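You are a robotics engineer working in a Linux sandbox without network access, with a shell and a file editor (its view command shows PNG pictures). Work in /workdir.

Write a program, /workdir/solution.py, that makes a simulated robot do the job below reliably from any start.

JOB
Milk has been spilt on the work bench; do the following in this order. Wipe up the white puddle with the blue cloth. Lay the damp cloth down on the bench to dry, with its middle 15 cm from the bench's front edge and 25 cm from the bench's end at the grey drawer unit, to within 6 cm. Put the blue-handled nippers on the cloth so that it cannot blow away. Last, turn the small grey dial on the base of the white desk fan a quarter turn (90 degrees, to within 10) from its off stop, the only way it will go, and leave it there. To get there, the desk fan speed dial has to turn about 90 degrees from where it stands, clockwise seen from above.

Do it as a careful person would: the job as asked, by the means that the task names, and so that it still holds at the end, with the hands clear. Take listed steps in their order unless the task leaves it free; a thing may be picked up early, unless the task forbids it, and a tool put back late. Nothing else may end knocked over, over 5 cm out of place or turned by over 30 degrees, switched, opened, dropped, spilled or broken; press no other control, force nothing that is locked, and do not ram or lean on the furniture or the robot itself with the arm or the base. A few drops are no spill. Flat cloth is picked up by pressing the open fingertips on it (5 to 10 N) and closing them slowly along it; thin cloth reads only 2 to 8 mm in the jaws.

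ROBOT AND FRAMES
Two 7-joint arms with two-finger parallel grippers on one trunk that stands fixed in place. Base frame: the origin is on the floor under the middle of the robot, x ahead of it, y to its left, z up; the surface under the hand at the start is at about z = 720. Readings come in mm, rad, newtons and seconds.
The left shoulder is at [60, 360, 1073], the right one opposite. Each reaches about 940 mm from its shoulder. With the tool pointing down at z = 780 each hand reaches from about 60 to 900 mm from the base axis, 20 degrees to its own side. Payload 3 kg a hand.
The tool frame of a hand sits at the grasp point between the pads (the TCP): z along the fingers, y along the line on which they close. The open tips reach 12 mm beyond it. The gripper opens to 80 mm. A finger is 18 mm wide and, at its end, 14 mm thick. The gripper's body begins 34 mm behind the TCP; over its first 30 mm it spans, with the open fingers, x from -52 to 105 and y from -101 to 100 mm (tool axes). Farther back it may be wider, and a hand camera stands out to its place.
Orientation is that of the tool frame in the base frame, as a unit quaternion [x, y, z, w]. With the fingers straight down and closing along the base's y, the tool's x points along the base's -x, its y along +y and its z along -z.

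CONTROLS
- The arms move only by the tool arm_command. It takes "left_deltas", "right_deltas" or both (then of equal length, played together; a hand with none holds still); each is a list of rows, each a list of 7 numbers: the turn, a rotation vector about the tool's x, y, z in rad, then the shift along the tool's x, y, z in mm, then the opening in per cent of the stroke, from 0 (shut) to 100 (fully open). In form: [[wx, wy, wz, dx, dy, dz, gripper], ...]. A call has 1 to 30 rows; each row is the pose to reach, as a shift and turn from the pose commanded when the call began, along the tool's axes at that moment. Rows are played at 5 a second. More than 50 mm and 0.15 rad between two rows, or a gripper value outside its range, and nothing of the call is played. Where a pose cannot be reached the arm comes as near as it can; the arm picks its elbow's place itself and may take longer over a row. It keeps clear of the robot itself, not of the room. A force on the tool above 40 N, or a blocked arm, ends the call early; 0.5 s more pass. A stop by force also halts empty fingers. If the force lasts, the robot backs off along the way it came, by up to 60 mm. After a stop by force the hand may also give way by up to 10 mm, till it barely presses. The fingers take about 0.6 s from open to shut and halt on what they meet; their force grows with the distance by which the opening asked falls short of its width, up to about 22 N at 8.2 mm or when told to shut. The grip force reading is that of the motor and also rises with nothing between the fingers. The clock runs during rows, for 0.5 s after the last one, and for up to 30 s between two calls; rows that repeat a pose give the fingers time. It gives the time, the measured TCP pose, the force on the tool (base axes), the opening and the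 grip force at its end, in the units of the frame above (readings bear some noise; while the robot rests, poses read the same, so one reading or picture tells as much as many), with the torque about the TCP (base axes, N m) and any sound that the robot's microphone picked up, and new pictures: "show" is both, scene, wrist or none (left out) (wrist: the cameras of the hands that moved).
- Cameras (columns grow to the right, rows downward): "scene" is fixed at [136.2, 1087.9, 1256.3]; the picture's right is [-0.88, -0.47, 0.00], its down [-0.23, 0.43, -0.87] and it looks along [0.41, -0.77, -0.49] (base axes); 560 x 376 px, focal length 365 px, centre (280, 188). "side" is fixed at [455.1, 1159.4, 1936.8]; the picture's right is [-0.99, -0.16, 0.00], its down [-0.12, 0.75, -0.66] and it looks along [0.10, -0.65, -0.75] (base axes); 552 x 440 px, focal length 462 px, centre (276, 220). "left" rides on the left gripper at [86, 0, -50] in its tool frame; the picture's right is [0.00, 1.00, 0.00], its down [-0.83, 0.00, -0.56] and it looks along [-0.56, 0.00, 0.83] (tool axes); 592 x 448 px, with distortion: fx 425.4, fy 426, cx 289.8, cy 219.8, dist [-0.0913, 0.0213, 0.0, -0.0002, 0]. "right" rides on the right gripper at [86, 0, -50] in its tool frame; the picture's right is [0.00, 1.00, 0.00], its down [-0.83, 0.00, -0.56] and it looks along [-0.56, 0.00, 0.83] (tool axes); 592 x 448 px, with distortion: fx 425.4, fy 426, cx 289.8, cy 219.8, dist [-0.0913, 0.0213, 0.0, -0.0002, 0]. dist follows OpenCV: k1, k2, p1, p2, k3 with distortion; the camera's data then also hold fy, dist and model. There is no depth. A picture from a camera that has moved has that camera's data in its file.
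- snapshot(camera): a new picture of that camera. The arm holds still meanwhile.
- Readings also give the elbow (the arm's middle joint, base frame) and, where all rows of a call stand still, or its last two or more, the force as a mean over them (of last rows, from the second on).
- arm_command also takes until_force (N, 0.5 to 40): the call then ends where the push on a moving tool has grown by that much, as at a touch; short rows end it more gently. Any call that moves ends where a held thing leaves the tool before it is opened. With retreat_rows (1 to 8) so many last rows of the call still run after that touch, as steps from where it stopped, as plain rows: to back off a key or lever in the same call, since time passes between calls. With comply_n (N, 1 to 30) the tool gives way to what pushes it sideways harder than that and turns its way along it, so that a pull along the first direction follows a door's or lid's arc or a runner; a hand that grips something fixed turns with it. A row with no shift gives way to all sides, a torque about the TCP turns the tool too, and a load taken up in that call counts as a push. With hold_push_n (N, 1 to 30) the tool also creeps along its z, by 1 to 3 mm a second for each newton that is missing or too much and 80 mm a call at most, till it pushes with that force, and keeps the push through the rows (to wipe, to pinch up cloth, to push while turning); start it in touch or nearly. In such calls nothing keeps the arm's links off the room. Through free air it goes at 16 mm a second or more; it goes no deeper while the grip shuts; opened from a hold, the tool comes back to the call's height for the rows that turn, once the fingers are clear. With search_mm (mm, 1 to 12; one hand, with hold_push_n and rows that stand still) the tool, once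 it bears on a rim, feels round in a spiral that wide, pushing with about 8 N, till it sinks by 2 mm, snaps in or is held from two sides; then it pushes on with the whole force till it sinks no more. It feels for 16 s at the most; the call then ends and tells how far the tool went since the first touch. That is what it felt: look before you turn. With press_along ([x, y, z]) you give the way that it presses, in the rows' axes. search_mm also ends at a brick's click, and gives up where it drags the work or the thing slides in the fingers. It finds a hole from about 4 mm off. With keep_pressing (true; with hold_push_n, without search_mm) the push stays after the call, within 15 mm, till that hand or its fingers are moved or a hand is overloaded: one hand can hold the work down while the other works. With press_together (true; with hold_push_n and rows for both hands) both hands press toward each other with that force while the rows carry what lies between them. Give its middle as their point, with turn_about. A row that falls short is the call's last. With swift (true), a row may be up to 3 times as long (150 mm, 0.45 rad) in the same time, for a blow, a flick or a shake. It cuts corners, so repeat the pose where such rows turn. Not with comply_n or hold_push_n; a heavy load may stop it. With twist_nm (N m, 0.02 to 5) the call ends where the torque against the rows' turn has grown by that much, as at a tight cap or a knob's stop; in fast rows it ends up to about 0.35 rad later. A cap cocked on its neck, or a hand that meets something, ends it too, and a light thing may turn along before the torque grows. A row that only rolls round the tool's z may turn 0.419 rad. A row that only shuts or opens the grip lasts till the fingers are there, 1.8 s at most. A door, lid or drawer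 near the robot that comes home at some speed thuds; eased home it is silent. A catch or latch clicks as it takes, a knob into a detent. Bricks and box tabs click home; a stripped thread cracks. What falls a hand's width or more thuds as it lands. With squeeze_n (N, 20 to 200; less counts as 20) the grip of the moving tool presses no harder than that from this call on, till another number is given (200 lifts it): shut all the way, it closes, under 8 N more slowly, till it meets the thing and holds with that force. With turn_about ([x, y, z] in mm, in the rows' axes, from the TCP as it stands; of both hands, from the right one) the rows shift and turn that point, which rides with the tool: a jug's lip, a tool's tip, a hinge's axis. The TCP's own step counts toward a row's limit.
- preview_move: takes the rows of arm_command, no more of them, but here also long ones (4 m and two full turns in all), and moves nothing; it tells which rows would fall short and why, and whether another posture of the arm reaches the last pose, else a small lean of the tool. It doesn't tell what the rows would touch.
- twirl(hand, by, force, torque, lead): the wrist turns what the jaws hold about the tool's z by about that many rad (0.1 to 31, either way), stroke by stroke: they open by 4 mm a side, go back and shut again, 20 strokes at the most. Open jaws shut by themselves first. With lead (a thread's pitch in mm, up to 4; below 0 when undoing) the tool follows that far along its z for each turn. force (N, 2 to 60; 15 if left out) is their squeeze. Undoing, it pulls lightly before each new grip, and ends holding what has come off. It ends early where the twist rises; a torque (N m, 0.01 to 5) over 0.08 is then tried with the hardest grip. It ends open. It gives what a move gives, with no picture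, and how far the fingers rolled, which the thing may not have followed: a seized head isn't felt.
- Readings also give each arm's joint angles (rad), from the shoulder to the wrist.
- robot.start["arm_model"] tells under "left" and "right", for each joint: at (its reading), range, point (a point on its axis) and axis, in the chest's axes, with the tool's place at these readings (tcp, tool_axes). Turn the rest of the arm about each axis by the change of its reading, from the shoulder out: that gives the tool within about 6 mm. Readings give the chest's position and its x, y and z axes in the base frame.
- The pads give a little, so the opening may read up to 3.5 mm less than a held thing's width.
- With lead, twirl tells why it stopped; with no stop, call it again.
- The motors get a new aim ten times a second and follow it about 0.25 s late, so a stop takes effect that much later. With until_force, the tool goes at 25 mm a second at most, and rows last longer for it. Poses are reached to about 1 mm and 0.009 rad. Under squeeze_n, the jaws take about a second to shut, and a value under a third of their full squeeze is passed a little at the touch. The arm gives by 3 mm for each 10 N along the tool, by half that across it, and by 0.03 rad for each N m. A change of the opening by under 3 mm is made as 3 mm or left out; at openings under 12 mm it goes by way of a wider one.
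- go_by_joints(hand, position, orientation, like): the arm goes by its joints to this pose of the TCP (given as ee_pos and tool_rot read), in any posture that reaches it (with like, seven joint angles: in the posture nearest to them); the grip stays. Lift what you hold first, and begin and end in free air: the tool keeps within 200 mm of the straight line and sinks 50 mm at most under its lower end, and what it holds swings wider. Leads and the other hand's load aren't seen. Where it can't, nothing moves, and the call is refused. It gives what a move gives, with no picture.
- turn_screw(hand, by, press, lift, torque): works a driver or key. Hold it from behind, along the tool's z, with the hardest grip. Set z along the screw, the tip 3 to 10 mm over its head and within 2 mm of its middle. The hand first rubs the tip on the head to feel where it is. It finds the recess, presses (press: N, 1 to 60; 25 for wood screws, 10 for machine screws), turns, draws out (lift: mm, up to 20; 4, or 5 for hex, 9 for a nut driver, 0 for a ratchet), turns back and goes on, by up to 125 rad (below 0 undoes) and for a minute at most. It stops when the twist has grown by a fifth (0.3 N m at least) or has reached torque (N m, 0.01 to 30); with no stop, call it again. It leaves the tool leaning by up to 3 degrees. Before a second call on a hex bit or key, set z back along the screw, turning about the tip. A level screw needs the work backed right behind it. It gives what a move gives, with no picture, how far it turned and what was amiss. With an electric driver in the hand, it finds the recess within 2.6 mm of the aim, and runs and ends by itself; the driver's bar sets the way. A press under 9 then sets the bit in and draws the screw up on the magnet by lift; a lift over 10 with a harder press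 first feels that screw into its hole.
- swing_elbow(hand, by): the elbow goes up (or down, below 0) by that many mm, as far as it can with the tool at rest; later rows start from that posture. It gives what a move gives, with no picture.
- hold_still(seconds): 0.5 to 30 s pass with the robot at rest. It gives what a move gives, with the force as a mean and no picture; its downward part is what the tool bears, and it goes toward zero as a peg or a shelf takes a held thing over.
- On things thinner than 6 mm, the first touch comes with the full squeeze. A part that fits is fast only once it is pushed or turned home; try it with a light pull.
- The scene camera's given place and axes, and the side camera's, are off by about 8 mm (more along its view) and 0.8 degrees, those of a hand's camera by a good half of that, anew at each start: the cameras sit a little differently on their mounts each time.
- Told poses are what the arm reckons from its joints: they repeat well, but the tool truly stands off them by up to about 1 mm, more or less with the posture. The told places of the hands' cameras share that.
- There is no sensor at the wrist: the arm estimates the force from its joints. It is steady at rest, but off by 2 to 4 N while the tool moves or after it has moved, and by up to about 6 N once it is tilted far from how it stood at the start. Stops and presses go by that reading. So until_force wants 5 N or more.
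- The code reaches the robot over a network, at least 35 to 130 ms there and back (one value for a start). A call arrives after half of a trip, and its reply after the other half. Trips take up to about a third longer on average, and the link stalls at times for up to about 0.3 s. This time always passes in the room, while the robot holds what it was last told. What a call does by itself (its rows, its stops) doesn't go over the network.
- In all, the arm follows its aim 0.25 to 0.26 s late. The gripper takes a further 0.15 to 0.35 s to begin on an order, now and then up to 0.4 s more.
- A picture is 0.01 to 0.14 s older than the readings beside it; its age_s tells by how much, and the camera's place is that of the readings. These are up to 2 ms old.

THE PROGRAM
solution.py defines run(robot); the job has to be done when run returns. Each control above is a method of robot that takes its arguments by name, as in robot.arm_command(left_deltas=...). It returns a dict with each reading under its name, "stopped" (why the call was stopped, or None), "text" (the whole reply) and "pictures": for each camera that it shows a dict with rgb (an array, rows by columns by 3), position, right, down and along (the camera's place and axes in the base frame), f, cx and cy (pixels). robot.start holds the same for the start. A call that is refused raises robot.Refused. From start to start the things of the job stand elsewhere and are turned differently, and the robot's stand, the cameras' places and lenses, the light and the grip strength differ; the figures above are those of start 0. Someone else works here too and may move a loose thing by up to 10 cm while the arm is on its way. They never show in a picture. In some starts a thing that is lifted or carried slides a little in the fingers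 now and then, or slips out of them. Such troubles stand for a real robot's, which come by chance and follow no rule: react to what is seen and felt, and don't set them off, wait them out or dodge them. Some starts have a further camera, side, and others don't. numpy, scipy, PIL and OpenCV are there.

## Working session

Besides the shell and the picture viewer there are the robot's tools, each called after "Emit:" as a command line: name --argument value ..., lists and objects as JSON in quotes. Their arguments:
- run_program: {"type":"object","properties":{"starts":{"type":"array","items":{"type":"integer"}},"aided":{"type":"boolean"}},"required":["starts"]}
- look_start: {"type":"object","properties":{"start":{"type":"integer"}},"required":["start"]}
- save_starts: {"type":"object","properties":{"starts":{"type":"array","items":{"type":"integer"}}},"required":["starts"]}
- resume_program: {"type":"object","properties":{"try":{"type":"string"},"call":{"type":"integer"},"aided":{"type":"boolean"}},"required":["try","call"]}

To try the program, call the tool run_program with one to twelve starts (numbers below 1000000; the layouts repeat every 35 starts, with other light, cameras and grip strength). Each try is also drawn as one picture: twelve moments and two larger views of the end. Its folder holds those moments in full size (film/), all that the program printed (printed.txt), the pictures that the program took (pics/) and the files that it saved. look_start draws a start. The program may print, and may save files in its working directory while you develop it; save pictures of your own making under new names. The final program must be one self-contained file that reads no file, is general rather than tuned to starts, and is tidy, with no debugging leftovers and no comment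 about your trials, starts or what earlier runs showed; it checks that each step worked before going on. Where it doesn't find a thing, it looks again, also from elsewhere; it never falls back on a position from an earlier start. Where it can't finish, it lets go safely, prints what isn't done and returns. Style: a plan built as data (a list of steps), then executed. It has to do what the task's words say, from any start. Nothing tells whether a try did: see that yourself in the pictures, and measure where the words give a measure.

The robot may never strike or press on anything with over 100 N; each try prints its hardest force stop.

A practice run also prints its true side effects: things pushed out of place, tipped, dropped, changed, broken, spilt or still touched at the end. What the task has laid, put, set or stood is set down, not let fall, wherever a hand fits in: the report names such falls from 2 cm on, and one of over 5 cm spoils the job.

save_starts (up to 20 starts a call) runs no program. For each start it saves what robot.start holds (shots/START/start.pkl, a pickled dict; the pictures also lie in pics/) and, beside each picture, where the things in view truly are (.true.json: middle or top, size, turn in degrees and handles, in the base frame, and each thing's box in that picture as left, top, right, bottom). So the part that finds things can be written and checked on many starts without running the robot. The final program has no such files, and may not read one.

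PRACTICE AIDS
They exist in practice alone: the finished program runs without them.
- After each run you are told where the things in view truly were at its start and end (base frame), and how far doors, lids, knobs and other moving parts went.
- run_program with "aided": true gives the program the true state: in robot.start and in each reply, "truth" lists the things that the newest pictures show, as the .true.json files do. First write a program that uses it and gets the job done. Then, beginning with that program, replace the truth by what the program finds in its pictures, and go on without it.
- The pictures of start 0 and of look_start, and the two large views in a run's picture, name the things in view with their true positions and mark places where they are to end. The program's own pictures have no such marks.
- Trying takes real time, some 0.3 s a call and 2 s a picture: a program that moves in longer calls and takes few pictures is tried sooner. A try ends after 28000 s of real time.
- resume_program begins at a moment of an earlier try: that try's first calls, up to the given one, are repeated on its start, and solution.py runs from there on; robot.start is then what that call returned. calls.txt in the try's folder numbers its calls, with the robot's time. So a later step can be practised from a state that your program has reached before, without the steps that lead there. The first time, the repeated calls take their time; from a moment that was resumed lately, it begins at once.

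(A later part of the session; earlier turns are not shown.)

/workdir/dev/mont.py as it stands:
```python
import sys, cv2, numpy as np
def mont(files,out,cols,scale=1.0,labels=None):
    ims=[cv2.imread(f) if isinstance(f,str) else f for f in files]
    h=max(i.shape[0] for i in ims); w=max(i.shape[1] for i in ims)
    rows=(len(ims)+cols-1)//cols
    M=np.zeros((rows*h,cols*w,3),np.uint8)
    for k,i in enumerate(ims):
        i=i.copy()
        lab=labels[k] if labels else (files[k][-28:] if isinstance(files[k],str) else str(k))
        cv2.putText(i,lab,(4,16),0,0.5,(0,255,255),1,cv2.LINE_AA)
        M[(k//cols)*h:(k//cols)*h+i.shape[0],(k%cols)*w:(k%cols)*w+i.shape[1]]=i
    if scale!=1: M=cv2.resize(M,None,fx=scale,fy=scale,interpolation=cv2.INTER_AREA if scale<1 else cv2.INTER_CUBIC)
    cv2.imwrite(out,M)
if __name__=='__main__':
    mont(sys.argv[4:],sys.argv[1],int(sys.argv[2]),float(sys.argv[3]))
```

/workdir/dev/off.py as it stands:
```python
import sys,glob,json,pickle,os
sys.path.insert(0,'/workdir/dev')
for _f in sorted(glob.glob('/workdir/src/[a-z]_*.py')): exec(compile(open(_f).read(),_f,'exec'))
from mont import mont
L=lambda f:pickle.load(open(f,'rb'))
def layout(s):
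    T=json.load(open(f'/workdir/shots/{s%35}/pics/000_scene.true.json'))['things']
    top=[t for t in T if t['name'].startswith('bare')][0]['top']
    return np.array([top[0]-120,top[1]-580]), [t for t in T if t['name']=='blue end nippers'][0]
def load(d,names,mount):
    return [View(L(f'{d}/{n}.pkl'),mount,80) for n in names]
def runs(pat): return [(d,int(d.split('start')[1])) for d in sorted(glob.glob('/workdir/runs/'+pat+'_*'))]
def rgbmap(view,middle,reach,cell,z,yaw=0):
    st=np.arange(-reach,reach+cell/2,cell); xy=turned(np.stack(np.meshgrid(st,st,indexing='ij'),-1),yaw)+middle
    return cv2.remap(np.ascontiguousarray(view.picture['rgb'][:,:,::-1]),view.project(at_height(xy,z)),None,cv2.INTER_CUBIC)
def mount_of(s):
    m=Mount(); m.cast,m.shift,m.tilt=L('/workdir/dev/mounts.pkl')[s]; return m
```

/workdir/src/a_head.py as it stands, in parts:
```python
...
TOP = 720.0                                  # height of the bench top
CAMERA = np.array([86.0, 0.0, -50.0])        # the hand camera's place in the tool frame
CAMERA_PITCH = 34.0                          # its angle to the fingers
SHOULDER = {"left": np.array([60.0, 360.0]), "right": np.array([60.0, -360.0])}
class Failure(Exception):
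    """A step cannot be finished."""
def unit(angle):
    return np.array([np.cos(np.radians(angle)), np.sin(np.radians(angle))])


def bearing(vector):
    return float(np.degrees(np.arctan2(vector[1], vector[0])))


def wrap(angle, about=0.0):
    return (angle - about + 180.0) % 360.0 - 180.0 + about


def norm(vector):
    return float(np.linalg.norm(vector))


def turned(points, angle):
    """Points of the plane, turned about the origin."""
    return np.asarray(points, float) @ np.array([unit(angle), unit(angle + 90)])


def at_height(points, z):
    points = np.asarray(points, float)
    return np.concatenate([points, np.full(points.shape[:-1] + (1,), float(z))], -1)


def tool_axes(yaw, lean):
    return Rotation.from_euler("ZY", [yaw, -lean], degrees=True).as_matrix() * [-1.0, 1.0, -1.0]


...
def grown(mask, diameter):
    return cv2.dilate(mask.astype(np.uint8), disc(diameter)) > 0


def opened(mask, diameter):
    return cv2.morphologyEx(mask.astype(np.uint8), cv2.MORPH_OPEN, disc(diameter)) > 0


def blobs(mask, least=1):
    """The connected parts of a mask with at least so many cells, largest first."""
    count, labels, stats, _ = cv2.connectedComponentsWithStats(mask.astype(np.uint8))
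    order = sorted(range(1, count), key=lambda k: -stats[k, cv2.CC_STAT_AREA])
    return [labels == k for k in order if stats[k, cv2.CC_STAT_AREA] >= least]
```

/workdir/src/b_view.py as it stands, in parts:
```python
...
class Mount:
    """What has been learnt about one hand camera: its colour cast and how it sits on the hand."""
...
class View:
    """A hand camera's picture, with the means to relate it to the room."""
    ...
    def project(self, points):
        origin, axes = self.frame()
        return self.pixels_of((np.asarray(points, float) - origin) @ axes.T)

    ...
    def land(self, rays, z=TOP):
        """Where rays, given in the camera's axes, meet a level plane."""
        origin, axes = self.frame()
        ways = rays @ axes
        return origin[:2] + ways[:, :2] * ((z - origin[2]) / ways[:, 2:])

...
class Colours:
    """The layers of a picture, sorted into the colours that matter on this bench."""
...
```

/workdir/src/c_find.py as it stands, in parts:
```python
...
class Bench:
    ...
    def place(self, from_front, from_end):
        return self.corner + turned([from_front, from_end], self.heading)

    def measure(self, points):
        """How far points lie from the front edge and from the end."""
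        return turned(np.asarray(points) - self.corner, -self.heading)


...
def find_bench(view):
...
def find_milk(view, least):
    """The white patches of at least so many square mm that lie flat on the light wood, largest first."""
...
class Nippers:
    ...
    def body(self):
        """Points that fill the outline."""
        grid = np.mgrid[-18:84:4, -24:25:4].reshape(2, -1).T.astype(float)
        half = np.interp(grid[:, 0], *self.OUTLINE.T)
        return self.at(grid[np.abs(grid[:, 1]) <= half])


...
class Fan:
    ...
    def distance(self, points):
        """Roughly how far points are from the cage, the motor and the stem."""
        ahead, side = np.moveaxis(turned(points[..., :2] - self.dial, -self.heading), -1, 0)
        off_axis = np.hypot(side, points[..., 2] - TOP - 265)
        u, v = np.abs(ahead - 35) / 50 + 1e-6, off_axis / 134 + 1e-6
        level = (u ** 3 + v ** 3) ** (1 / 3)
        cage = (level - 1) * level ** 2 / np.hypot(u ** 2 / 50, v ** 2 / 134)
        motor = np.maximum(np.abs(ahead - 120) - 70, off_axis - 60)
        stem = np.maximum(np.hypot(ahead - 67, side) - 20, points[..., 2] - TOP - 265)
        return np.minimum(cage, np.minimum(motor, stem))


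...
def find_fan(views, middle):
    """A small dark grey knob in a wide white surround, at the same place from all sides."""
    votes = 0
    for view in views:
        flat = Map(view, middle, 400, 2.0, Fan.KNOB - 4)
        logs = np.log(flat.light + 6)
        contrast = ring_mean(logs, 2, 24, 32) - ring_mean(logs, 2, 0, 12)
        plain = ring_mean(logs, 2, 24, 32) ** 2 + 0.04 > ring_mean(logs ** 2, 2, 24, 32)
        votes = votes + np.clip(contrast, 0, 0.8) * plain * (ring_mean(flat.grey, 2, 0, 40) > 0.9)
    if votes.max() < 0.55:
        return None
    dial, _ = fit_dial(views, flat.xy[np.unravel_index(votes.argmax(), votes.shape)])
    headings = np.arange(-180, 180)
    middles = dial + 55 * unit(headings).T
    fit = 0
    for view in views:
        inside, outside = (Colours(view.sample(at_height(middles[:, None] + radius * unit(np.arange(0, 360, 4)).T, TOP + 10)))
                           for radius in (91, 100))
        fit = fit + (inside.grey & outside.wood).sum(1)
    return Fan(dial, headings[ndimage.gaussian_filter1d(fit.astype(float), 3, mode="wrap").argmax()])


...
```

View /workdir/view/a.png

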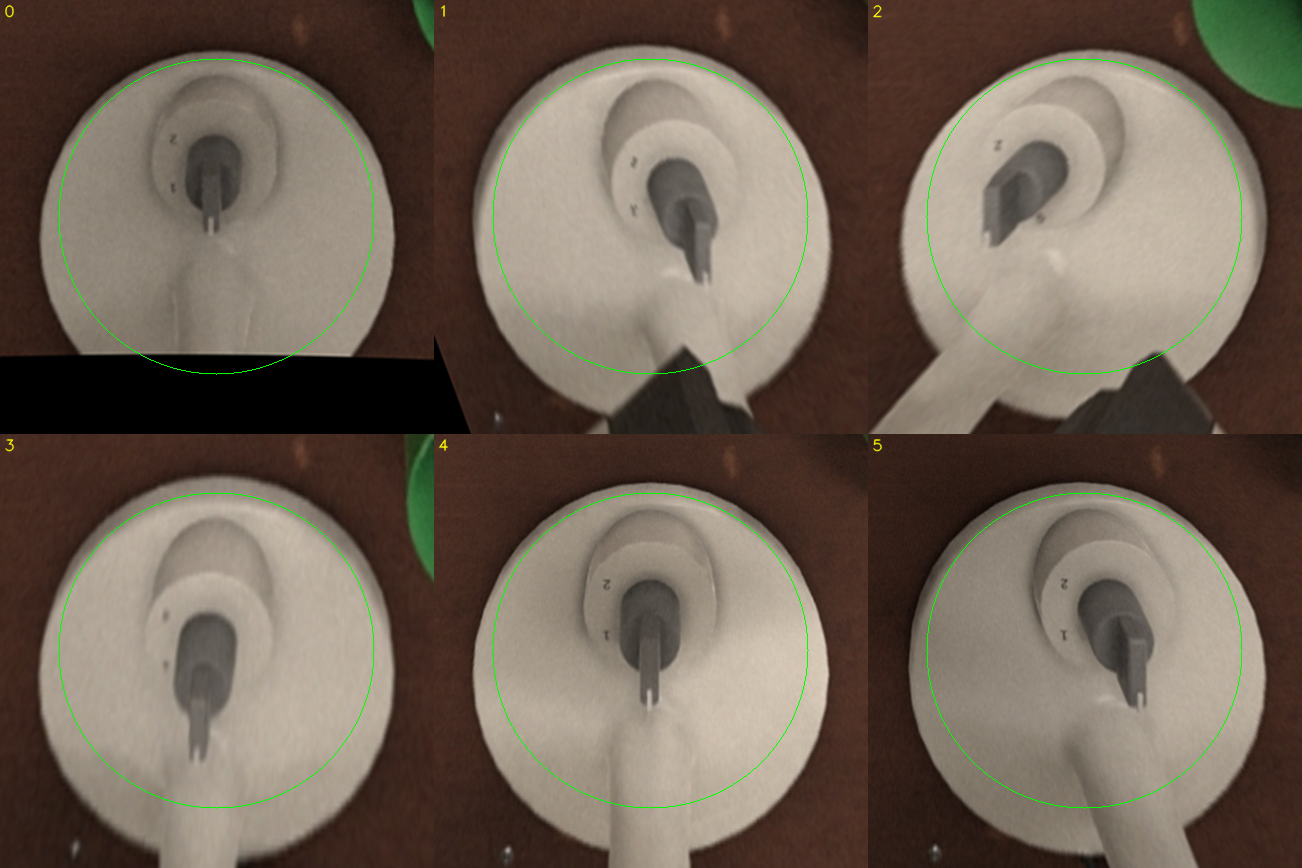

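```bash
cd /workdir; python3 - <<'E'
s=open('src/c_find.py').read()
s=s.replace("middles = dial + 55 * unit(headings).T","middles = dial + 70 * unit(headings).T").replace("TOP + 10)))\n                           for radius in (91, 100))","TOP + 8)))\n                           for radius in (101, 110))").replace("np.hypot(ahead - 67, side) - 20","np.hypot(ahead - 70, side) - 22")
open('src/c_find.py','w').write(s)
E
cat > src/d_room.py <<'E'


# ---------------------------------------------------------------- free space

class Clutter:
    """How high things stand on the bench, worked out from where several views show bare wood."""

    CELL = 4.0
    LEVELS = np.arange(3.0, 130.0, 5.0)

    def __init__(self, views, bench, fan, ignore):
        self.bench, self.fan = bench, fan
        self.first = np.array([-140.0, -140.0])
        grid = self.first + np.moveaxis(np.mgrid[:220, :200], 0, -1) * self.CELL
        self.xy = bench.corner + turned(grid, bench.heading)
        on_top = (grid > 8).all(-1)
        bare = []
        for view in views:
            colours = Colours(view.layers)
            bare.append(opened((colours.wood & (colours.warmth > 0.33)) | colours.blue, 3).astype(np.uint8))
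        pixels = [[view.project(at_height(self.xy, TOP + level)) for level in self.LEVELS] for view in views]

        def hits(masks):
            return np.array([[cv2.remap(mask, spots, None, cv2.INTER_NEAREST) for spots in stack]
                             for mask, stack in zip(masks, pixels)]).sum(0)

        solid = hits(bare) == 0
        footprint = opened(solid[0] & on_top & ~grown(self.mask_of(ignore), 5), 2)
        solid &= grown(footprint, 7)
        outline_height = (solid * self.LEVELS[:, None, None]).max(0)
        self.height = np.zeros(footprint.shape)
        for part in blobs(footprint, 4):
            self.height[part] = np.percentile(outline_height[part], 25)
        unexplained = []
        for mask, stack in zip(bare, pixels):
            explained = np.zeros_like(mask)
            for level, spots in zip(self.LEVELS, stack):
                for spot in spots[self.height >= level].round().astype(int):
                    cv2.circle(explained, tuple(spot), 4, 1, -1)
            unexplained.append(((mask | explained) == 0).astype(np.uint8))
        taller = solid & (hits(unexplained) >= 2)
        self.raw = outline_height
        self.height = np.maximum(self.height, (taller * self.LEVELS[:, None, None]).max(0))

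    def cells(self, points):
        return (self.bench.measure(points) - self.first) / self.CELL

    def mask_of(self, points):
        mask = np.zeros(self.xy.shape[:2], bool)
        cells = np.clip(self.cells(np.reshape(points, (-1, 2))).round().astype(int), 0, np.array(mask.shape) - 1)
        mask[tuple(cells.T)] = True
        return mask
E
cat > /tmp/t.py <<'E'
exec(open('/workdir/dev/off.py').read())
import time
ims=[]
for d,s in runs('010')[1::2]:
    C,n=layout(s); m=mount_of(s); V=load(d,['A','V1','V2','V3','V4'],m)
    b=find_bench(V[0]); F=find_fan(V[1:],C+[450,230]); N=max([f for f in map(find_nippers,V) if f],key=lambda f:f.score)
    ig=np.concatenate([N.body()]+[p.points for p in find_milk(V[0],1500)])
    t=time.time(); K=Clutter(V,b,F,ig); 
    g=lambda u,v,r:[int(A[np.linalg.norm(K.xy-C-[u,v],axis=-1)<r].max()) for A in (K.raw,K.height)]
    print(s,F.heading,'%.1fs'%(time.time()-t),'post',g(335,100,14),'plate',g(308,70,6),'tub',g(465,310,58),'runner',g(395,430,10),'dial',g(580,150,15))
    for A in (K.raw,K.height):
        im=cv2.applyColorMap(np.clip(A*2,0,255).astype(np.uint8),cv2.COLORMAP_TURBO); im=cv2.resize(im,None,fx=2,fy=2,interpolation=cv2.INTER_NEAREST)
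        for u,v,r in ((335,100,14),(465,310,58),(650,150,105),(395,430,11)):
            c=(K.cells(C+[u,v])+.5)*2; cv2.circle(im,(int(c[1]),int(c[0])),int(r/2),(255,255,255),1)
        ims.append(im[60:,60:])
mont(ims[0::2]+ims[1::2],'/workdir/view/a.png',6,0.85)
E
python3 /tmp/t.py
```

```text
45 -2.0 2.8s post [83, 83] plate [23, 18] tub [128, 128] runner [0, 0] dial [128, 128]
49 -4.0 2.2s post [83, 83] plate [38, 18] tub [128, 103] runner [0, 0] dial [128, 128]
53 -5.0 2.4s post [83, 83] plate [38, 18] tub [128, 98] runner [0, 0] dial [128, 128]
60 -6.0 1.8s post [83, 83] plate [38, 18] tub [128, 128] runner [0, 0] dial [128, 128]
65 -4.0 2.2s post [88, 88] plate [23, 18] tub [128, 128] runner [0, 0] dial [128, 128]
79 2.0 2.5s post [83, 83] plate [23, 18] tub [128, 128] runner [0, 0] dial [128, 128]
```

View /workdir/view/a.png

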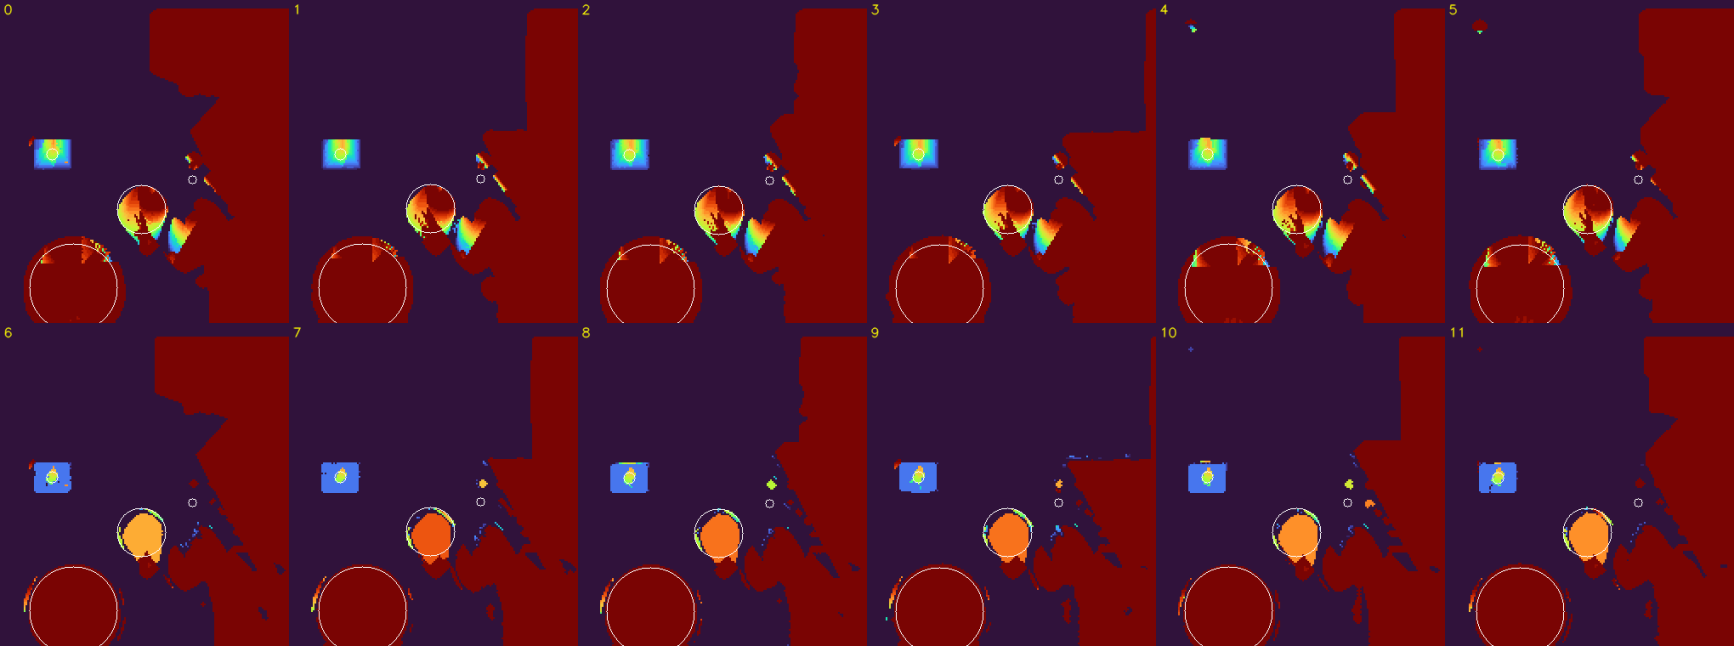

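```bash
cd /workdir; cat > /tmp/st.py <<'E'
def features(view):
    logs = np.log(view.layers[..., 2] + 10)
    return np.dstack([view.layers[..., :2] * 0.7, logs - cv2.GaussianBlur(logs, (0, 0), 12), view.layers[..., 3]])
def raised_points(view, others, win=7):
    levels = np.arange(0.0, 110.0, 3.0)
    rows, cols = view.layers.shape[:2]
    rays = view.rays(np.moveaxis(np.mgrid[:rows, :cols][::-1], 0, -1))
    own = features(view); theirs = [features(o) for o in others]
    costs = []
    for level in levels:
        spots = at_height(view.land(rays, TOP + level), TOP + level).reshape(rows, cols, 3)
        total = count = 0
        for other, feat in zip(others, theirs):
            s = cv2.remap(feat, other.project(spots), None, cv2.INTER_LINEAR)
            seen = s[..., 3] > 0.99
            total = total + seen * np.minimum(np.abs(s[..., :3] - own[..., :3]).sum(2), 0.5); count = count + seen
        costs.append(cv2.blur(np.where(count > 0, total / np.maximum(count, 1), 0.5).astype(np.float32), (win, win)))
    costs = np.array(costs)
    best = costs.argmin(0); low = costs.min(0)
    far = np.abs(np.arange(len(levels))[:, None, None] - best) > 3
    second = np.where(far, costs, 9).min(0)
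    sure = (low < 0.75 * second - 0.005) & (own[..., 3] > 0.99) & (low<0.2)
    return levels[best], sure, rays
E
cat > /tmp/t.py <<'E'
exec(open('/workdir/dev/off.py').read()); exec(open('/tmp/st.py').read())
import time
ims=[]
for d,s in runs('010')[1::4]:
    C,n=layout(s); m=mount_of(s); V=load(d,['V1','A','V2','V3','V4'],m)
    t=time.time(); h,sure,rays=raised_points(V[0],V[1:]); print(time.time()-t)
    im=cv2.applyColorMap(np.clip(h*2.3,0,255).astype(np.uint8),cv2.COLORMAP_TURBO); ims.append(im.copy()); im[~sure]=V[0].picture['rgb'][~sure][:,::-1]//2; ims.append(im)
mont(ims[0::2]+ims[1::2],'/workdir/view/a.png',3,0.9)
E
python3 /tmp/t.py
```

```text
3.895665407180786
3.7525837421417236
4.086435556411743
```

View /workdir/view/a.png

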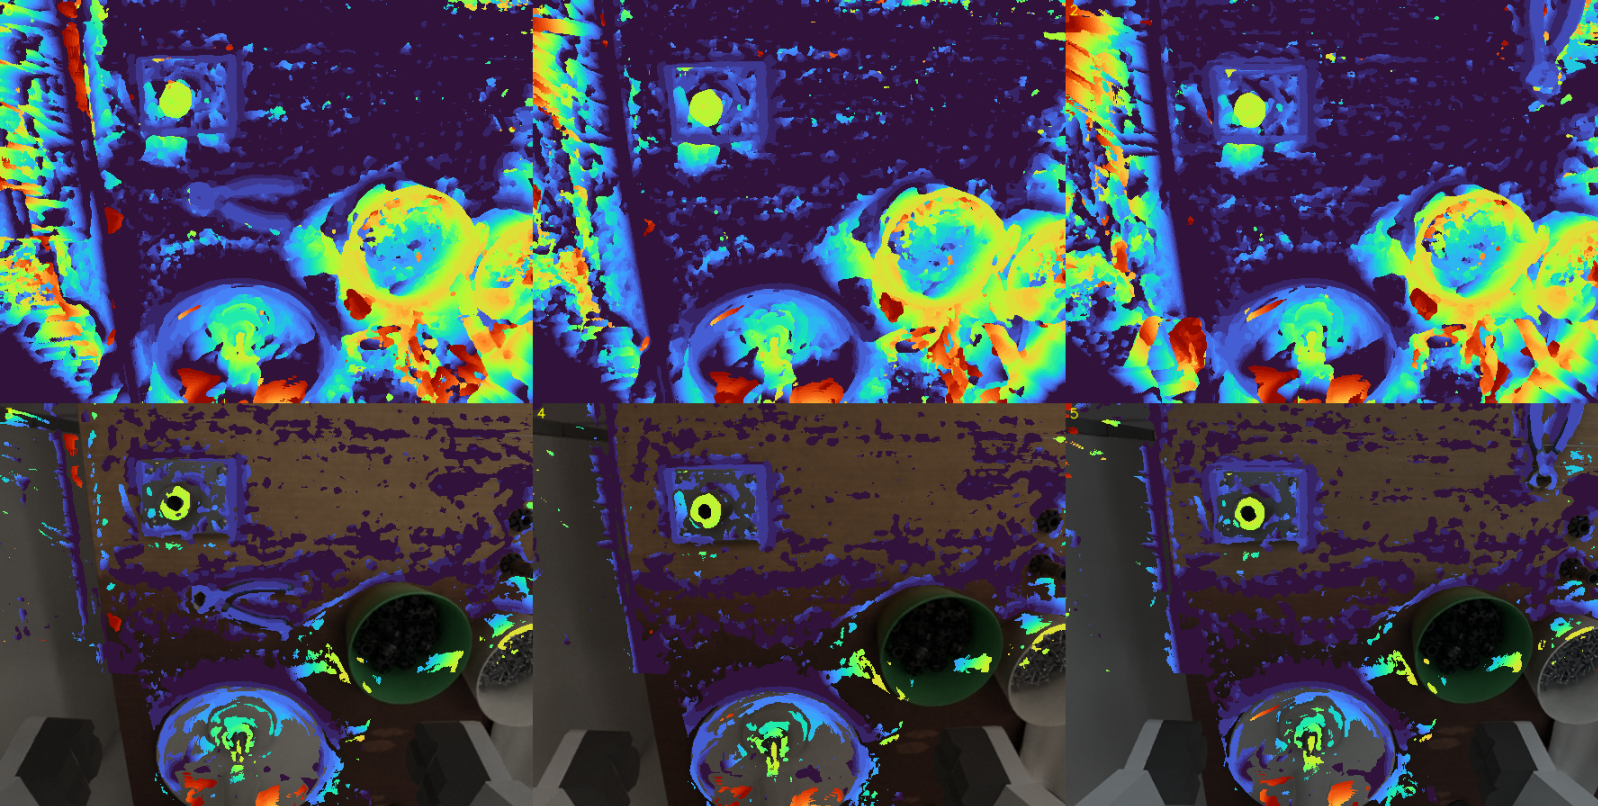

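```bash
cd /workdir; cat > src/e_arm.py <<'E'


# ---------------------------------------------------------------- moving

def pose_at(xy, z, yaw, lean=0.0):
    return np.array([xy[0], xy[1], z, yaw, lean], float)


def raised(pose, by):
    return pose + [0, 0, by, 0, 0]


def camera_pose(xy, height, yaw, pitch):
    """The pose that holds the camera over a spot, looking so far ahead of straight down."""
    lean = pitch - CAMERA_PITCH
    return np.array([*(np.array([*xy, TOP + height]) - tool_axes(yaw, lean) @ CAMERA), yaw, lean])


def between(poses, step, turn):
    """Poses along the straight lines through the given ones, without the first."""
    path = []
    for start, end in zip(poses, poses[1:]):
        change = end - start
        count = max(1, int(np.ceil(max(norm(change[:3]) / step, norm(change[3:]) / turn))))
        path += [start + change * k / count for k in range(1, count + 1)]
    return path


class Arm:
    def __init__(self, robot, readings, name):
        self.robot, self.readings, self.name = robot, readings, name
        self.shoulder = SHOULDER[name]
        self.mount = Mount()
        self.opening = 80.0
        self.yaw = 0.0
        self.way_out = []

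    def reading(self, key):
        return np.array(self.readings[f"{self.name}_{key}"], float)

    @property
    def gap(self):
        return float(self.reading("finger_gap"))

    @property
    def axes(self):
        return Rotation.from_quat(self.reading("tool_rot")).as_matrix()

    @property
    def pose(self):
        axes = self.axes
        yaw = wrap(bearing(axes[:, 1]) - 90, self.yaw)
        return np.array([*self.reading("ee_pos"), yaw, np.degrees(np.arcsin(axes[:2, 2] @ unit(yaw)))])

    def rows(self, path):
        origin, axes = self.reading("ee_pos"), self.axes
        return [[float(value) for value in (*Rotation.from_matrix(axes.T @ tool_axes(*pose[3:])).as_rotvec(),
                                            *((pose[:3] - origin) @ axes), self.opening / 0.8)] for pose in path]

    def play(self, rows, **options):
        reply = self.robot.arm_command(**{f"{self.name}_deltas": rows}, **options)
        self.readings.update(reply)
        return reply["stopped"]

    def follow(self, poses, step=40.0, turn=7.0, **options):
        """Go through the poses; gives the reason if the arm was stopped on the way."""
        path = between([self.pose, *poses], step, turn)
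        for first in range(0, len(path), 30):
            part = path[first:first + 30]
            stopped = self.play(self.rows(part), **options)
            self.yaw = part[len(part) // 2][3]
            self.yaw = self.pose[3]
            if stopped:
                return stopped
            if norm((self.pose - part[-1])[:2]) > 12 or norm((self.pose - part[-1])[3:]) > 5:
                return "the arm fell short"
        return None

    def go(self, *poses, **options):
        stopped = self.follow(poses, **options)
        if stopped:
            raise Failure(stopped)

    def reaches(self, poses):
        rows = self.rows(between([self.pose, *poses], 400, 60))
        try:
            return "short" not in self.robot.preview_move(**{f"{self.name}_deltas": rows})["text"]
        except self.robot.Refused:
            return False

    def touch_down(self, lowest, step=3.0):
        """Sink until something bears the hand; gives the height of the touch, or None."""
        goal = self.pose
        goal[2] = lowest
        return self.pose[2] if self.follow([goal], step=step, until_force=6) else None

    def set_opening(self, opening, pace=80.0, wait=2):
        """Move the fingers by so many mm a row."""
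        start = self.gap
        count = max(1, int(np.ceil(abs(opening - start) / pace)))
        openings = [start + (opening - start) * k / count for k in range(1, count + 1)] + [opening] * wait
        self.opening = opening
        self.play([[0.0] * 6 + [float(np.clip(value / 0.8, 0, 100))] for value in openings[-30:]])

    def back_out(self):
        """Leave the work by the way that was noted on coming in."""
        poses, self.way_out = self.way_out, []
        if poses:
            self.go(*poses, step=25)

    def view(self):
        return View(self.robot.snapshot(camera=self.name)["pictures"][self.name], self.mount, self.gap)

    def view_from(self, xy, height, yaw, pitch):
        self.go(camera_pose(xy, height, yaw, pitch))
        return self.view()
E
cat > dev/spy.py <<'E'


# ======== dev hooks (not part of the final program)
import pickle as _pk, sys as _sys
class _Spy:
    def __init__(s, robot):
        s._r = robot; s.start = robot.start; s.Refused = robot.Refused; s.log = []; s.n = 0
    def __getattr__(s, name):
        f = getattr(s._r, name)
        def call(**kw):
            fr = _sys._getframe(1); names = []
            while fr and len(names) < 7:
                names.append(fr.f_code.co_name); fr = fr.f_back
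            rep = f(**kw); s.n += 1
            s.log.append(dict(n=s.n, call=name, kw=kw, who=names, rep=dict(rep)))
            t = rep.get('text', '')
            for l in t.split('\n'):
                if any(w in l for w in ('leant', 'thud', 'out of reach', 'left the', 'slip', 'blocked')): print('  !', s.n, names[:5], l[:140])
            return rep
        return call
_run = run
def run(robot):
    spy = _Spy(robot)
    try: _run(spy)
    finally: _pk.dump(dict(log=spy.log, start=dict(robot.start)), open('log.pkl', 'wb'))
E
cat > /tmp/z.py <<'E'
def run(robot):
    readings = dict(robot.start); R = Arm(robot, readings, 'right'); Lf = Arm(robot, readings, 'left')
    Lf.go(pose_at([420, 420], 1050, 0))
    b = find_bench(R.view_from([400, -350], 530, 0, 0))
    R.view_from(b.place(190, -10), 330, 45, 38)
    R.view_from(b.place(300, 430), 330, -55, 35)
    R.view_from(b.place(250, 250), 420, 0, 30)
    R.view_from(b.place(170, 250), 420, 0, 30)
    R.view_from(b.place(250, 170), 420, 0, 30)
    R.view_from(b.place(300, 250), 350, 0, 24)
    R.view_from(b.place(230, 250), 350, 0, 32)
E
cat src/a_head.py src/b_view.py src/c_find.py src/e_arm.py /tmp/z.py dev/spy.py > solution.py
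```

```text
(no output)
```

Emit:
run_program --starts '[47,66,64]' --aided true

```text
start 47: the program ran to its end; ended at 17 s after 17 calls; force stops 0; side effects: none; picture: runs/011_start47/film.png
truly, at the start (base frame, mm): microfibre cloth middle [503.0, 248.0, 723.0], its own corners [[403.0, 351.0, 725.0], [398.0, 154.0, 723.0], [596.0, 148.0, 723.0], [602.0, 345.0, 724.0]], 100% lying open; bare front of the bench top [325.0, 130.0, 720.0], turned -90.0 degrees; blue end nippers middle [639.0, -288.0, 725.0], turned -22.0 degrees; desk fan speed dial middle [785.0, -300.0, 767.0], turned to 0.0 degrees (shut 0.0, open 120.0); single runner middle [600.0, 70.0, 742.0], turned -90.0 degrees; desk fan vanes middle [813.0, -300.0, 985.0], turned to 0.0 degrees (shut 0.0, open 180.0); single notch middle [555.0, 70.0, 726.0], turned -90.0 degrees; single runner middle [600.0, 25.0, 742.0], turned -70.0 degrees; shaft with a handle middle [638.0, 350.0, 728.0], turned -177.0 degrees; parts scale tare button middle [784.0, 165.0, 739.0], slid to -0.0 (shut 0.0, open 2.0); umbrella shaft middle [673.0, 350.0, 724.0], turned 0.0 degrees; single notch middle [555.0, 25.0, 726.0], turned -75.0 degrees; umbrella shaft middle [707.0, 350.0, 724.0], turned 0.0 degrees; white tub middle [700.0, -10.0, 753.0], turned -90.0 degrees; single runner middle [600.0, -20.0, 742.0], turned -50.0 degrees; single notch middle [555.0, -20.0, 726.0], turned -60.0 degrees
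truly, at the end (base frame, mm): microfibre cloth middle [503.0, 248.0, 723.0], its own corners [[403.0, 351.0, 725.0], [398.0, 154.0, 723.0], [596.0, 148.0, 723.0], [602.0, 345.0, 724.0]], 100% lying open; bare front of the bench top [325.0, 130.0, 720.0], turned -90.0 degrees; blue end nippers middle [639.0, -288.0, 725.0], turned -22.0 degrees; desk fan speed dial middle [785.0, -300.0, 767.0], turned to 0.0 degrees (shut 0.0, open 120.0); spare end of the long tie wire middle [517.0, -96.0, 720.0], turned to 0.0 degrees (shut -130.0, open 130.0); spare end of the long tie wire middle [477.0, -96.0, 720.0], turned to 0.0 degrees (shut -130.0, open 130.0); spare end of the long tie wire middle [497.0, -79.0, 720.0], turned to 0.0 degrees (shut -130.0, open 130.0); spare end of the long tie wire middle [477.0, -79.0, 720.0], turned to 0.0 degrees (shut -130.0, open 130.0); green tub middle [670.0, -140.0, 753.0], turned -90.0 degrees; desk fan vanes middle [813.0, -300.0, 985.0], turned to 0.0 degrees (shut 0.0, open 180.0); spare end of the long tie wire middle [497.0, -61.0, 720.0], turned -89.0 degrees; spare end of the long tie wire middle [517.0, -61.0, 720.0], turned -89.0 degrees; spare end of the long tie wire middle [477.0, -61.0, 720.0], turned -89.0 degrees; handle of the blue end nippers middle [633.0, -307.0, 725.0], turned to 15.0 degrees (shut 0.0, open 15.0); single notch middle [555.0, -20.0, 726.0], turned -60.0 degrees; single runner middle [600.0, -20.0, 742.0], turned -50.0 degrees
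truly, parts that move: desk fan speed dial turns from 0 (shut) to 120 (open) degrees: 0 at the start, 0 to 0 on the way, 0 at the end; desk fan vanes turns from 0 (shut) to 180 (open) degrees: 0 at the start, 0 to 0 on the way, 0 at the end; parts scale tare button slides from 0 (shut) to 2 (open) mm: -0 at the start, -0 to -0 on the way, -0 at the end; handle of the blue end nippers turns from 0 (shut) to 15 (open) degrees: 15 at the start, 15 to 15 on the way, 15 at the end; spare end of the long tie wire turns from -130 (shut) to 130 (open) degrees: 0 at the start, 0 to 0 on the way, 0 at the end; spare end of the long tie wire turns from -130 (shut) to 130 (open) degrees: 0 at the start, 0 to 0 on the way, 0 at the end; spare end of the long tie wire turns from -130 (shut) to 130 (open) degrees: 0 at the start, 0 to 0 on the way, 0 at the end; spare end of the long tie wire turns from -130 (shut) to 130 (open) degrees: 0 at the start, 0 to 0 on the way, 0 at the end

start 66: the program ran to its end; ended at 18 s after 17 calls; force stops 0; side effects: none; picture: runs/011_start66/film.png
truly, at the start (base frame, mm): microfibre cloth middle [553.0, 248.0, 723.0], its own corners [[453.0, 351.0, 725.0], [448.0, 154.0, 723.0], [646.0, 148.0, 723.0], [652.0, 345.0, 724.0]], 100% lying open; bare front of the bench top [375.0, 130.0, 720.0], turned -90.0 degrees; blue end nippers middle [698.0, -369.0, 725.0], turned 25.0 degrees; desk fan speed dial middle [835.0, -300.0, 767.0], turned to 0.0 degrees (shut 0.0, open 120.0); desk fan vanes middle [863.0, -300.0, 985.0], turned to 0.0 degrees (shut 0.0, open 180.0); spare end of the long tie wire middle [525.0, 71.0, 720.0], turned to 0.0 degrees (shut -130.0, open 130.0); single notch middle [605.0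, 70.0, 726.0], turned -90.0 degrees; single runner middle [650.0, 70.0, 742.0], turned -90.0 degrees; handle of the blue end nippers middle [708.0, -386.0, 725.0], turned to 15.0 degrees (shut 0.0, open 15.0); spare end of the long tie wire middle [545.0, 54.0, 720.0], turned to -0.0 degrees (shut -130.0, open 130.0); spare end of the long tie wire middle [565.0, 54.0, 720.0], turned to -0.0 degrees (shut -130.0, open 130.0); spare end of the long tie wire middle [526.0, 36.0, 720.0], turned 91.0 degrees; spare end of the long tie wire middle [566.0, 36.0, 720.0], turned 91.0 degrees; single notch middle [605.0, 25.0, 726.0], turned -75.0 degrees; single runner middle [650.0, 25.0, 742.0], turned -70.0 degrees; single notch middle [605.0, -20.0, 726.0], turned -60.0 degrees
truly, at the end (base frame, mm): microfibre cloth middle [553.0, 248.0, 723.0], its own corners [[453.0, 351.0, 725.0], [448.0, 154.0, 723.0], [646.0, 148.0, 723.0], [652.0, 345.0, 724.0]], 100% lying open; bare front of the bench top [375.0, 130.0, 720.0], turned -90.0 degrees; blue end nippers middle [698.0, -369.0, 725.0], turned 25.0 degrees; desk fan speed dial middle [835.0, -300.0, 767.0], turned to 0.0 degrees (shut 0.0, open 120.0); desk fan vanes middle [863.0, -300.0, 985.0], turned to 0.0 degrees (shut 0.0, open 180.0); spare end of the long tie wire middle [567.0, -96.0, 720.0], turned to 0.0 degrees (shut -130.0, open 130.0); spare end of the long tie wire middle [547.0, -96.0, 720.0], turned to 0.0 degrees (shut -130.0, open 130.0); green tub middle [720.0, -140.0, 753.0], turned -90.0 degrees; spare end of the long tie wire middle [567.0, -79.0, 720.0], turned to 0.0 degrees (shut -130.0, open 130.0); spare end of the long tie wire middle [547.0, -79.0, 720.0], turned to 0.0 degrees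 (shut -130.0, open 130.0); spare end of the long tie wire middle [527.0, -79.0, 720.0], turned to 0.0 degrees (shut -130.0, open 130.0); spare end of the long tie wire middle [567.0, -61.0, 720.0], turned -89.0 degrees; spare end of the long tie wire middle [547.0, -61.0, 720.0], turned -89.0 degrees; spare end of the long tie wire middle [527.0, -61.0, 720.0], turned -89.0 degrees; single runner middle [650.0, -20.0, 742.0], turned -50.0 degrees; single notch middle [605.0, -20.0, 726.0], turned -60.0 degrees
truly, parts that move: desk fan speed dial turns from 0 (shut) to 120 (open) degrees: 0 at the start, 0 to 0 on the way, 0 at the end; desk fan vanes turns from 0 (shut) to 180 (open) degrees: 0 at the start, 0 to 0 on the way, 0 at the end; spare end of the long tie wire turns from -130 (shut) to 130 (open) degrees: 0 at the start, 0 to 0 on the way, 0 at the end; handle of the blue end nippers turns from 0 (shut) to 15 (open) degrees: 15 at the start, 15 to 15 on the way, 15 at the end; spare end of the long tie wire turns from -130 (shut) to 130 (open) degrees: -0 at the start, -0 to -0 on the way, -0 at the end; spare end of the long tie wire turns from -130 (shut) to 130 (open) degrees: -0 at the start, -0 to -0 on the way, -0 at the end; spare end of the long tie wire turns from -130 (shut) to 130 (open) degrees: 0 at the start, 0 to 0 on the way, 0 at the end; spare end of the long tie wire turns from -130 (shut) to 130 (open) degrees: 0 at the start, 0 to 0 on the way, 0 at the end

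start 64: the program ran to its end; ended at 19 s after 17 calls; force stops 0; side effects: none; picture: runs/011_start64/film.png
truly, at the start (base frame, mm): microfibre cloth middle [503.0, 298.0, 723.0], its own corners [[403.0, 401.0, 725.0], [398.0, 204.0, 723.0], [596.0, 198.0, 723.0], [602.0, 395.0, 724.0]], 100% lying open; bare front of the bench top [325.0, 180.0, 720.0], turned -90.0 degrees; blue end nippers middle [455.0, -37.0, 725.0], turned -152.0 degrees; desk fan speed dial middle [785.0, -250.0, 767.0], turned to 0.0 degrees (shut 0.0, open 120.0); desk fan vanes middle [813.0, -250.0, 985.0], turned to 0.0 degrees (shut 0.0, open 180.0); green tub middle [670.0, -90.0, 753.0], turned -90.0 degrees; spare end of the long tie wire middle [517.0, -46.0, 720.0], turned to 0.0 degrees (shut -130.0, open 130.0); desk fan middle [855.0, -250.0, 919.0], turned -90.0 degrees; single runner middle [600.0, 120.0, 742.0], turned -90.0 degrees; spare end of the long tie wire middle [497.0, -46.0, 720.0], turned to -0.0 degrees (shut -130.0, open 130.0); single notch middle [555.0, 120.0, 726.0], turned -90.0 degrees; spare end of the long tie wire middle [517.0, -29.0, 720.0], turned to 0.0 degrees (shut -130.0, open 130.0); spare end of the long tie wire middle [475.0, 121.0, 720.0], turned to 0.0 degrees (shut -130.0, open 130.0); spare end of the long tie wire middle [515.0, 104.0, 720.0], turned to -0.0 degrees (shut -130.0, open 130.0); spare end of the long tie wire middle [495.0, 104.0, 721.0], turned to -0.0 degrees (shut -130.0, open 130.0); spare end of the long tie wire middle [475.0, 104.0, 720.0], turned to -0.0 degrees (shut -130.0, open 130.0)
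truly, at the end (base frame, mm): microfibre cloth middle [503.0, 298.0, 723.0], its own corners [[403.0, 401.0, 725.0], [398.0, 204.0, 723.0], [596.0, 198.0, 723.0], [602.0, 395.0, 724.0]], 100% lying open; bare front of the bench top [325.0, 180.0, 720.0], turned -90.0 degrees; blue end nippers middle [455.0, -37.0, 725.0], turned -152.0 degrees; desk fan speed dial middle [785.0, -250.0, 767.0], turned to 0.0 degrees (shut 0.0, open 120.0); desk fan vanes middle [813.0, -250.0, 985.0], turned to 0.0 degrees (shut 0.0, open 180.0); spare end of the long tie wire middle [517.0, -46.0, 720.0], turned to 0.0 degrees (shut -130.0, open 130.0); spare end of the long tie wire middle [497.0, -46.0, 720.0], turned to -0.0 degrees (shut -130.0, open 130.0); spare end of the long tie wire middle [477.0, -46.0, 720.0], turned to 0.0 degrees (shut -130.0, open 130.0); green tub middle [670.0, -90.0, 753.0], turned -90.0 degrees; spare end of the long tie wire middle [517.0, -29.0, 720.0], turned to 0.0 degrees (shut -130.0, open 130.0); spare end of the long tie wire middle [497.0, -29.0, 720.0], turned to -0.0 degrees (shut -130.0, open 130.0); handle of the blue end nippers middle [445.0, -21.0, 725.0], turned to 15.0 degrees (shut 0.0, open 15.0); spare end of the long tie wire middle [517.0, -11.0, 720.0], turned -89.0 degrees; single notch middle [555.0, 30.0, 726.0], turned -60.0 degrees; single runner middle [600.0, 30.0, 742.0], turned -50.0 degrees; single notch middle [555.0, 75.0, 726.0], turned -75.0 degrees
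truly, parts that move: desk fan speed dial turns from 0 (shut) to 120 (open) degrees: 0 at the start, 0 to 0 on the way, 0 at the end; desk fan vanes turns from 0 (shut) to 180 (open) degrees: 0 at the start, 0 to 0 on the way, 0 at the end; spare end of the long tie wire turns from -130 (shut) to 130 (open) degrees: 0 at the start, 0 to 0 on the way, 0 at the end; spare end of the long tie wire turns from -130 (shut) to 130 (open) degrees: -0 at the start, -0 to -0 on the way, -0 at the end; spare end of the long tie wire turns from -130 (shut) to 130 (open) degrees: 0 at the start, 0 to 0 on the way, 0 at the end; spare end of the long tie wire turns from -130 (shut) to 130 (open) degrees: 0 at the start, 0 to 0 on the way, 0 at the end; spare end of the long tie wire turns from -130 (shut) to 130 (open) degrees: -0 at the start, -0 to -0 on the way, -0 at the end; spare end of the long tie wire turns from -130 (shut) to 130 (open) degrees: -0 at the start, -0 to -0 on the way, -0 at the end
```

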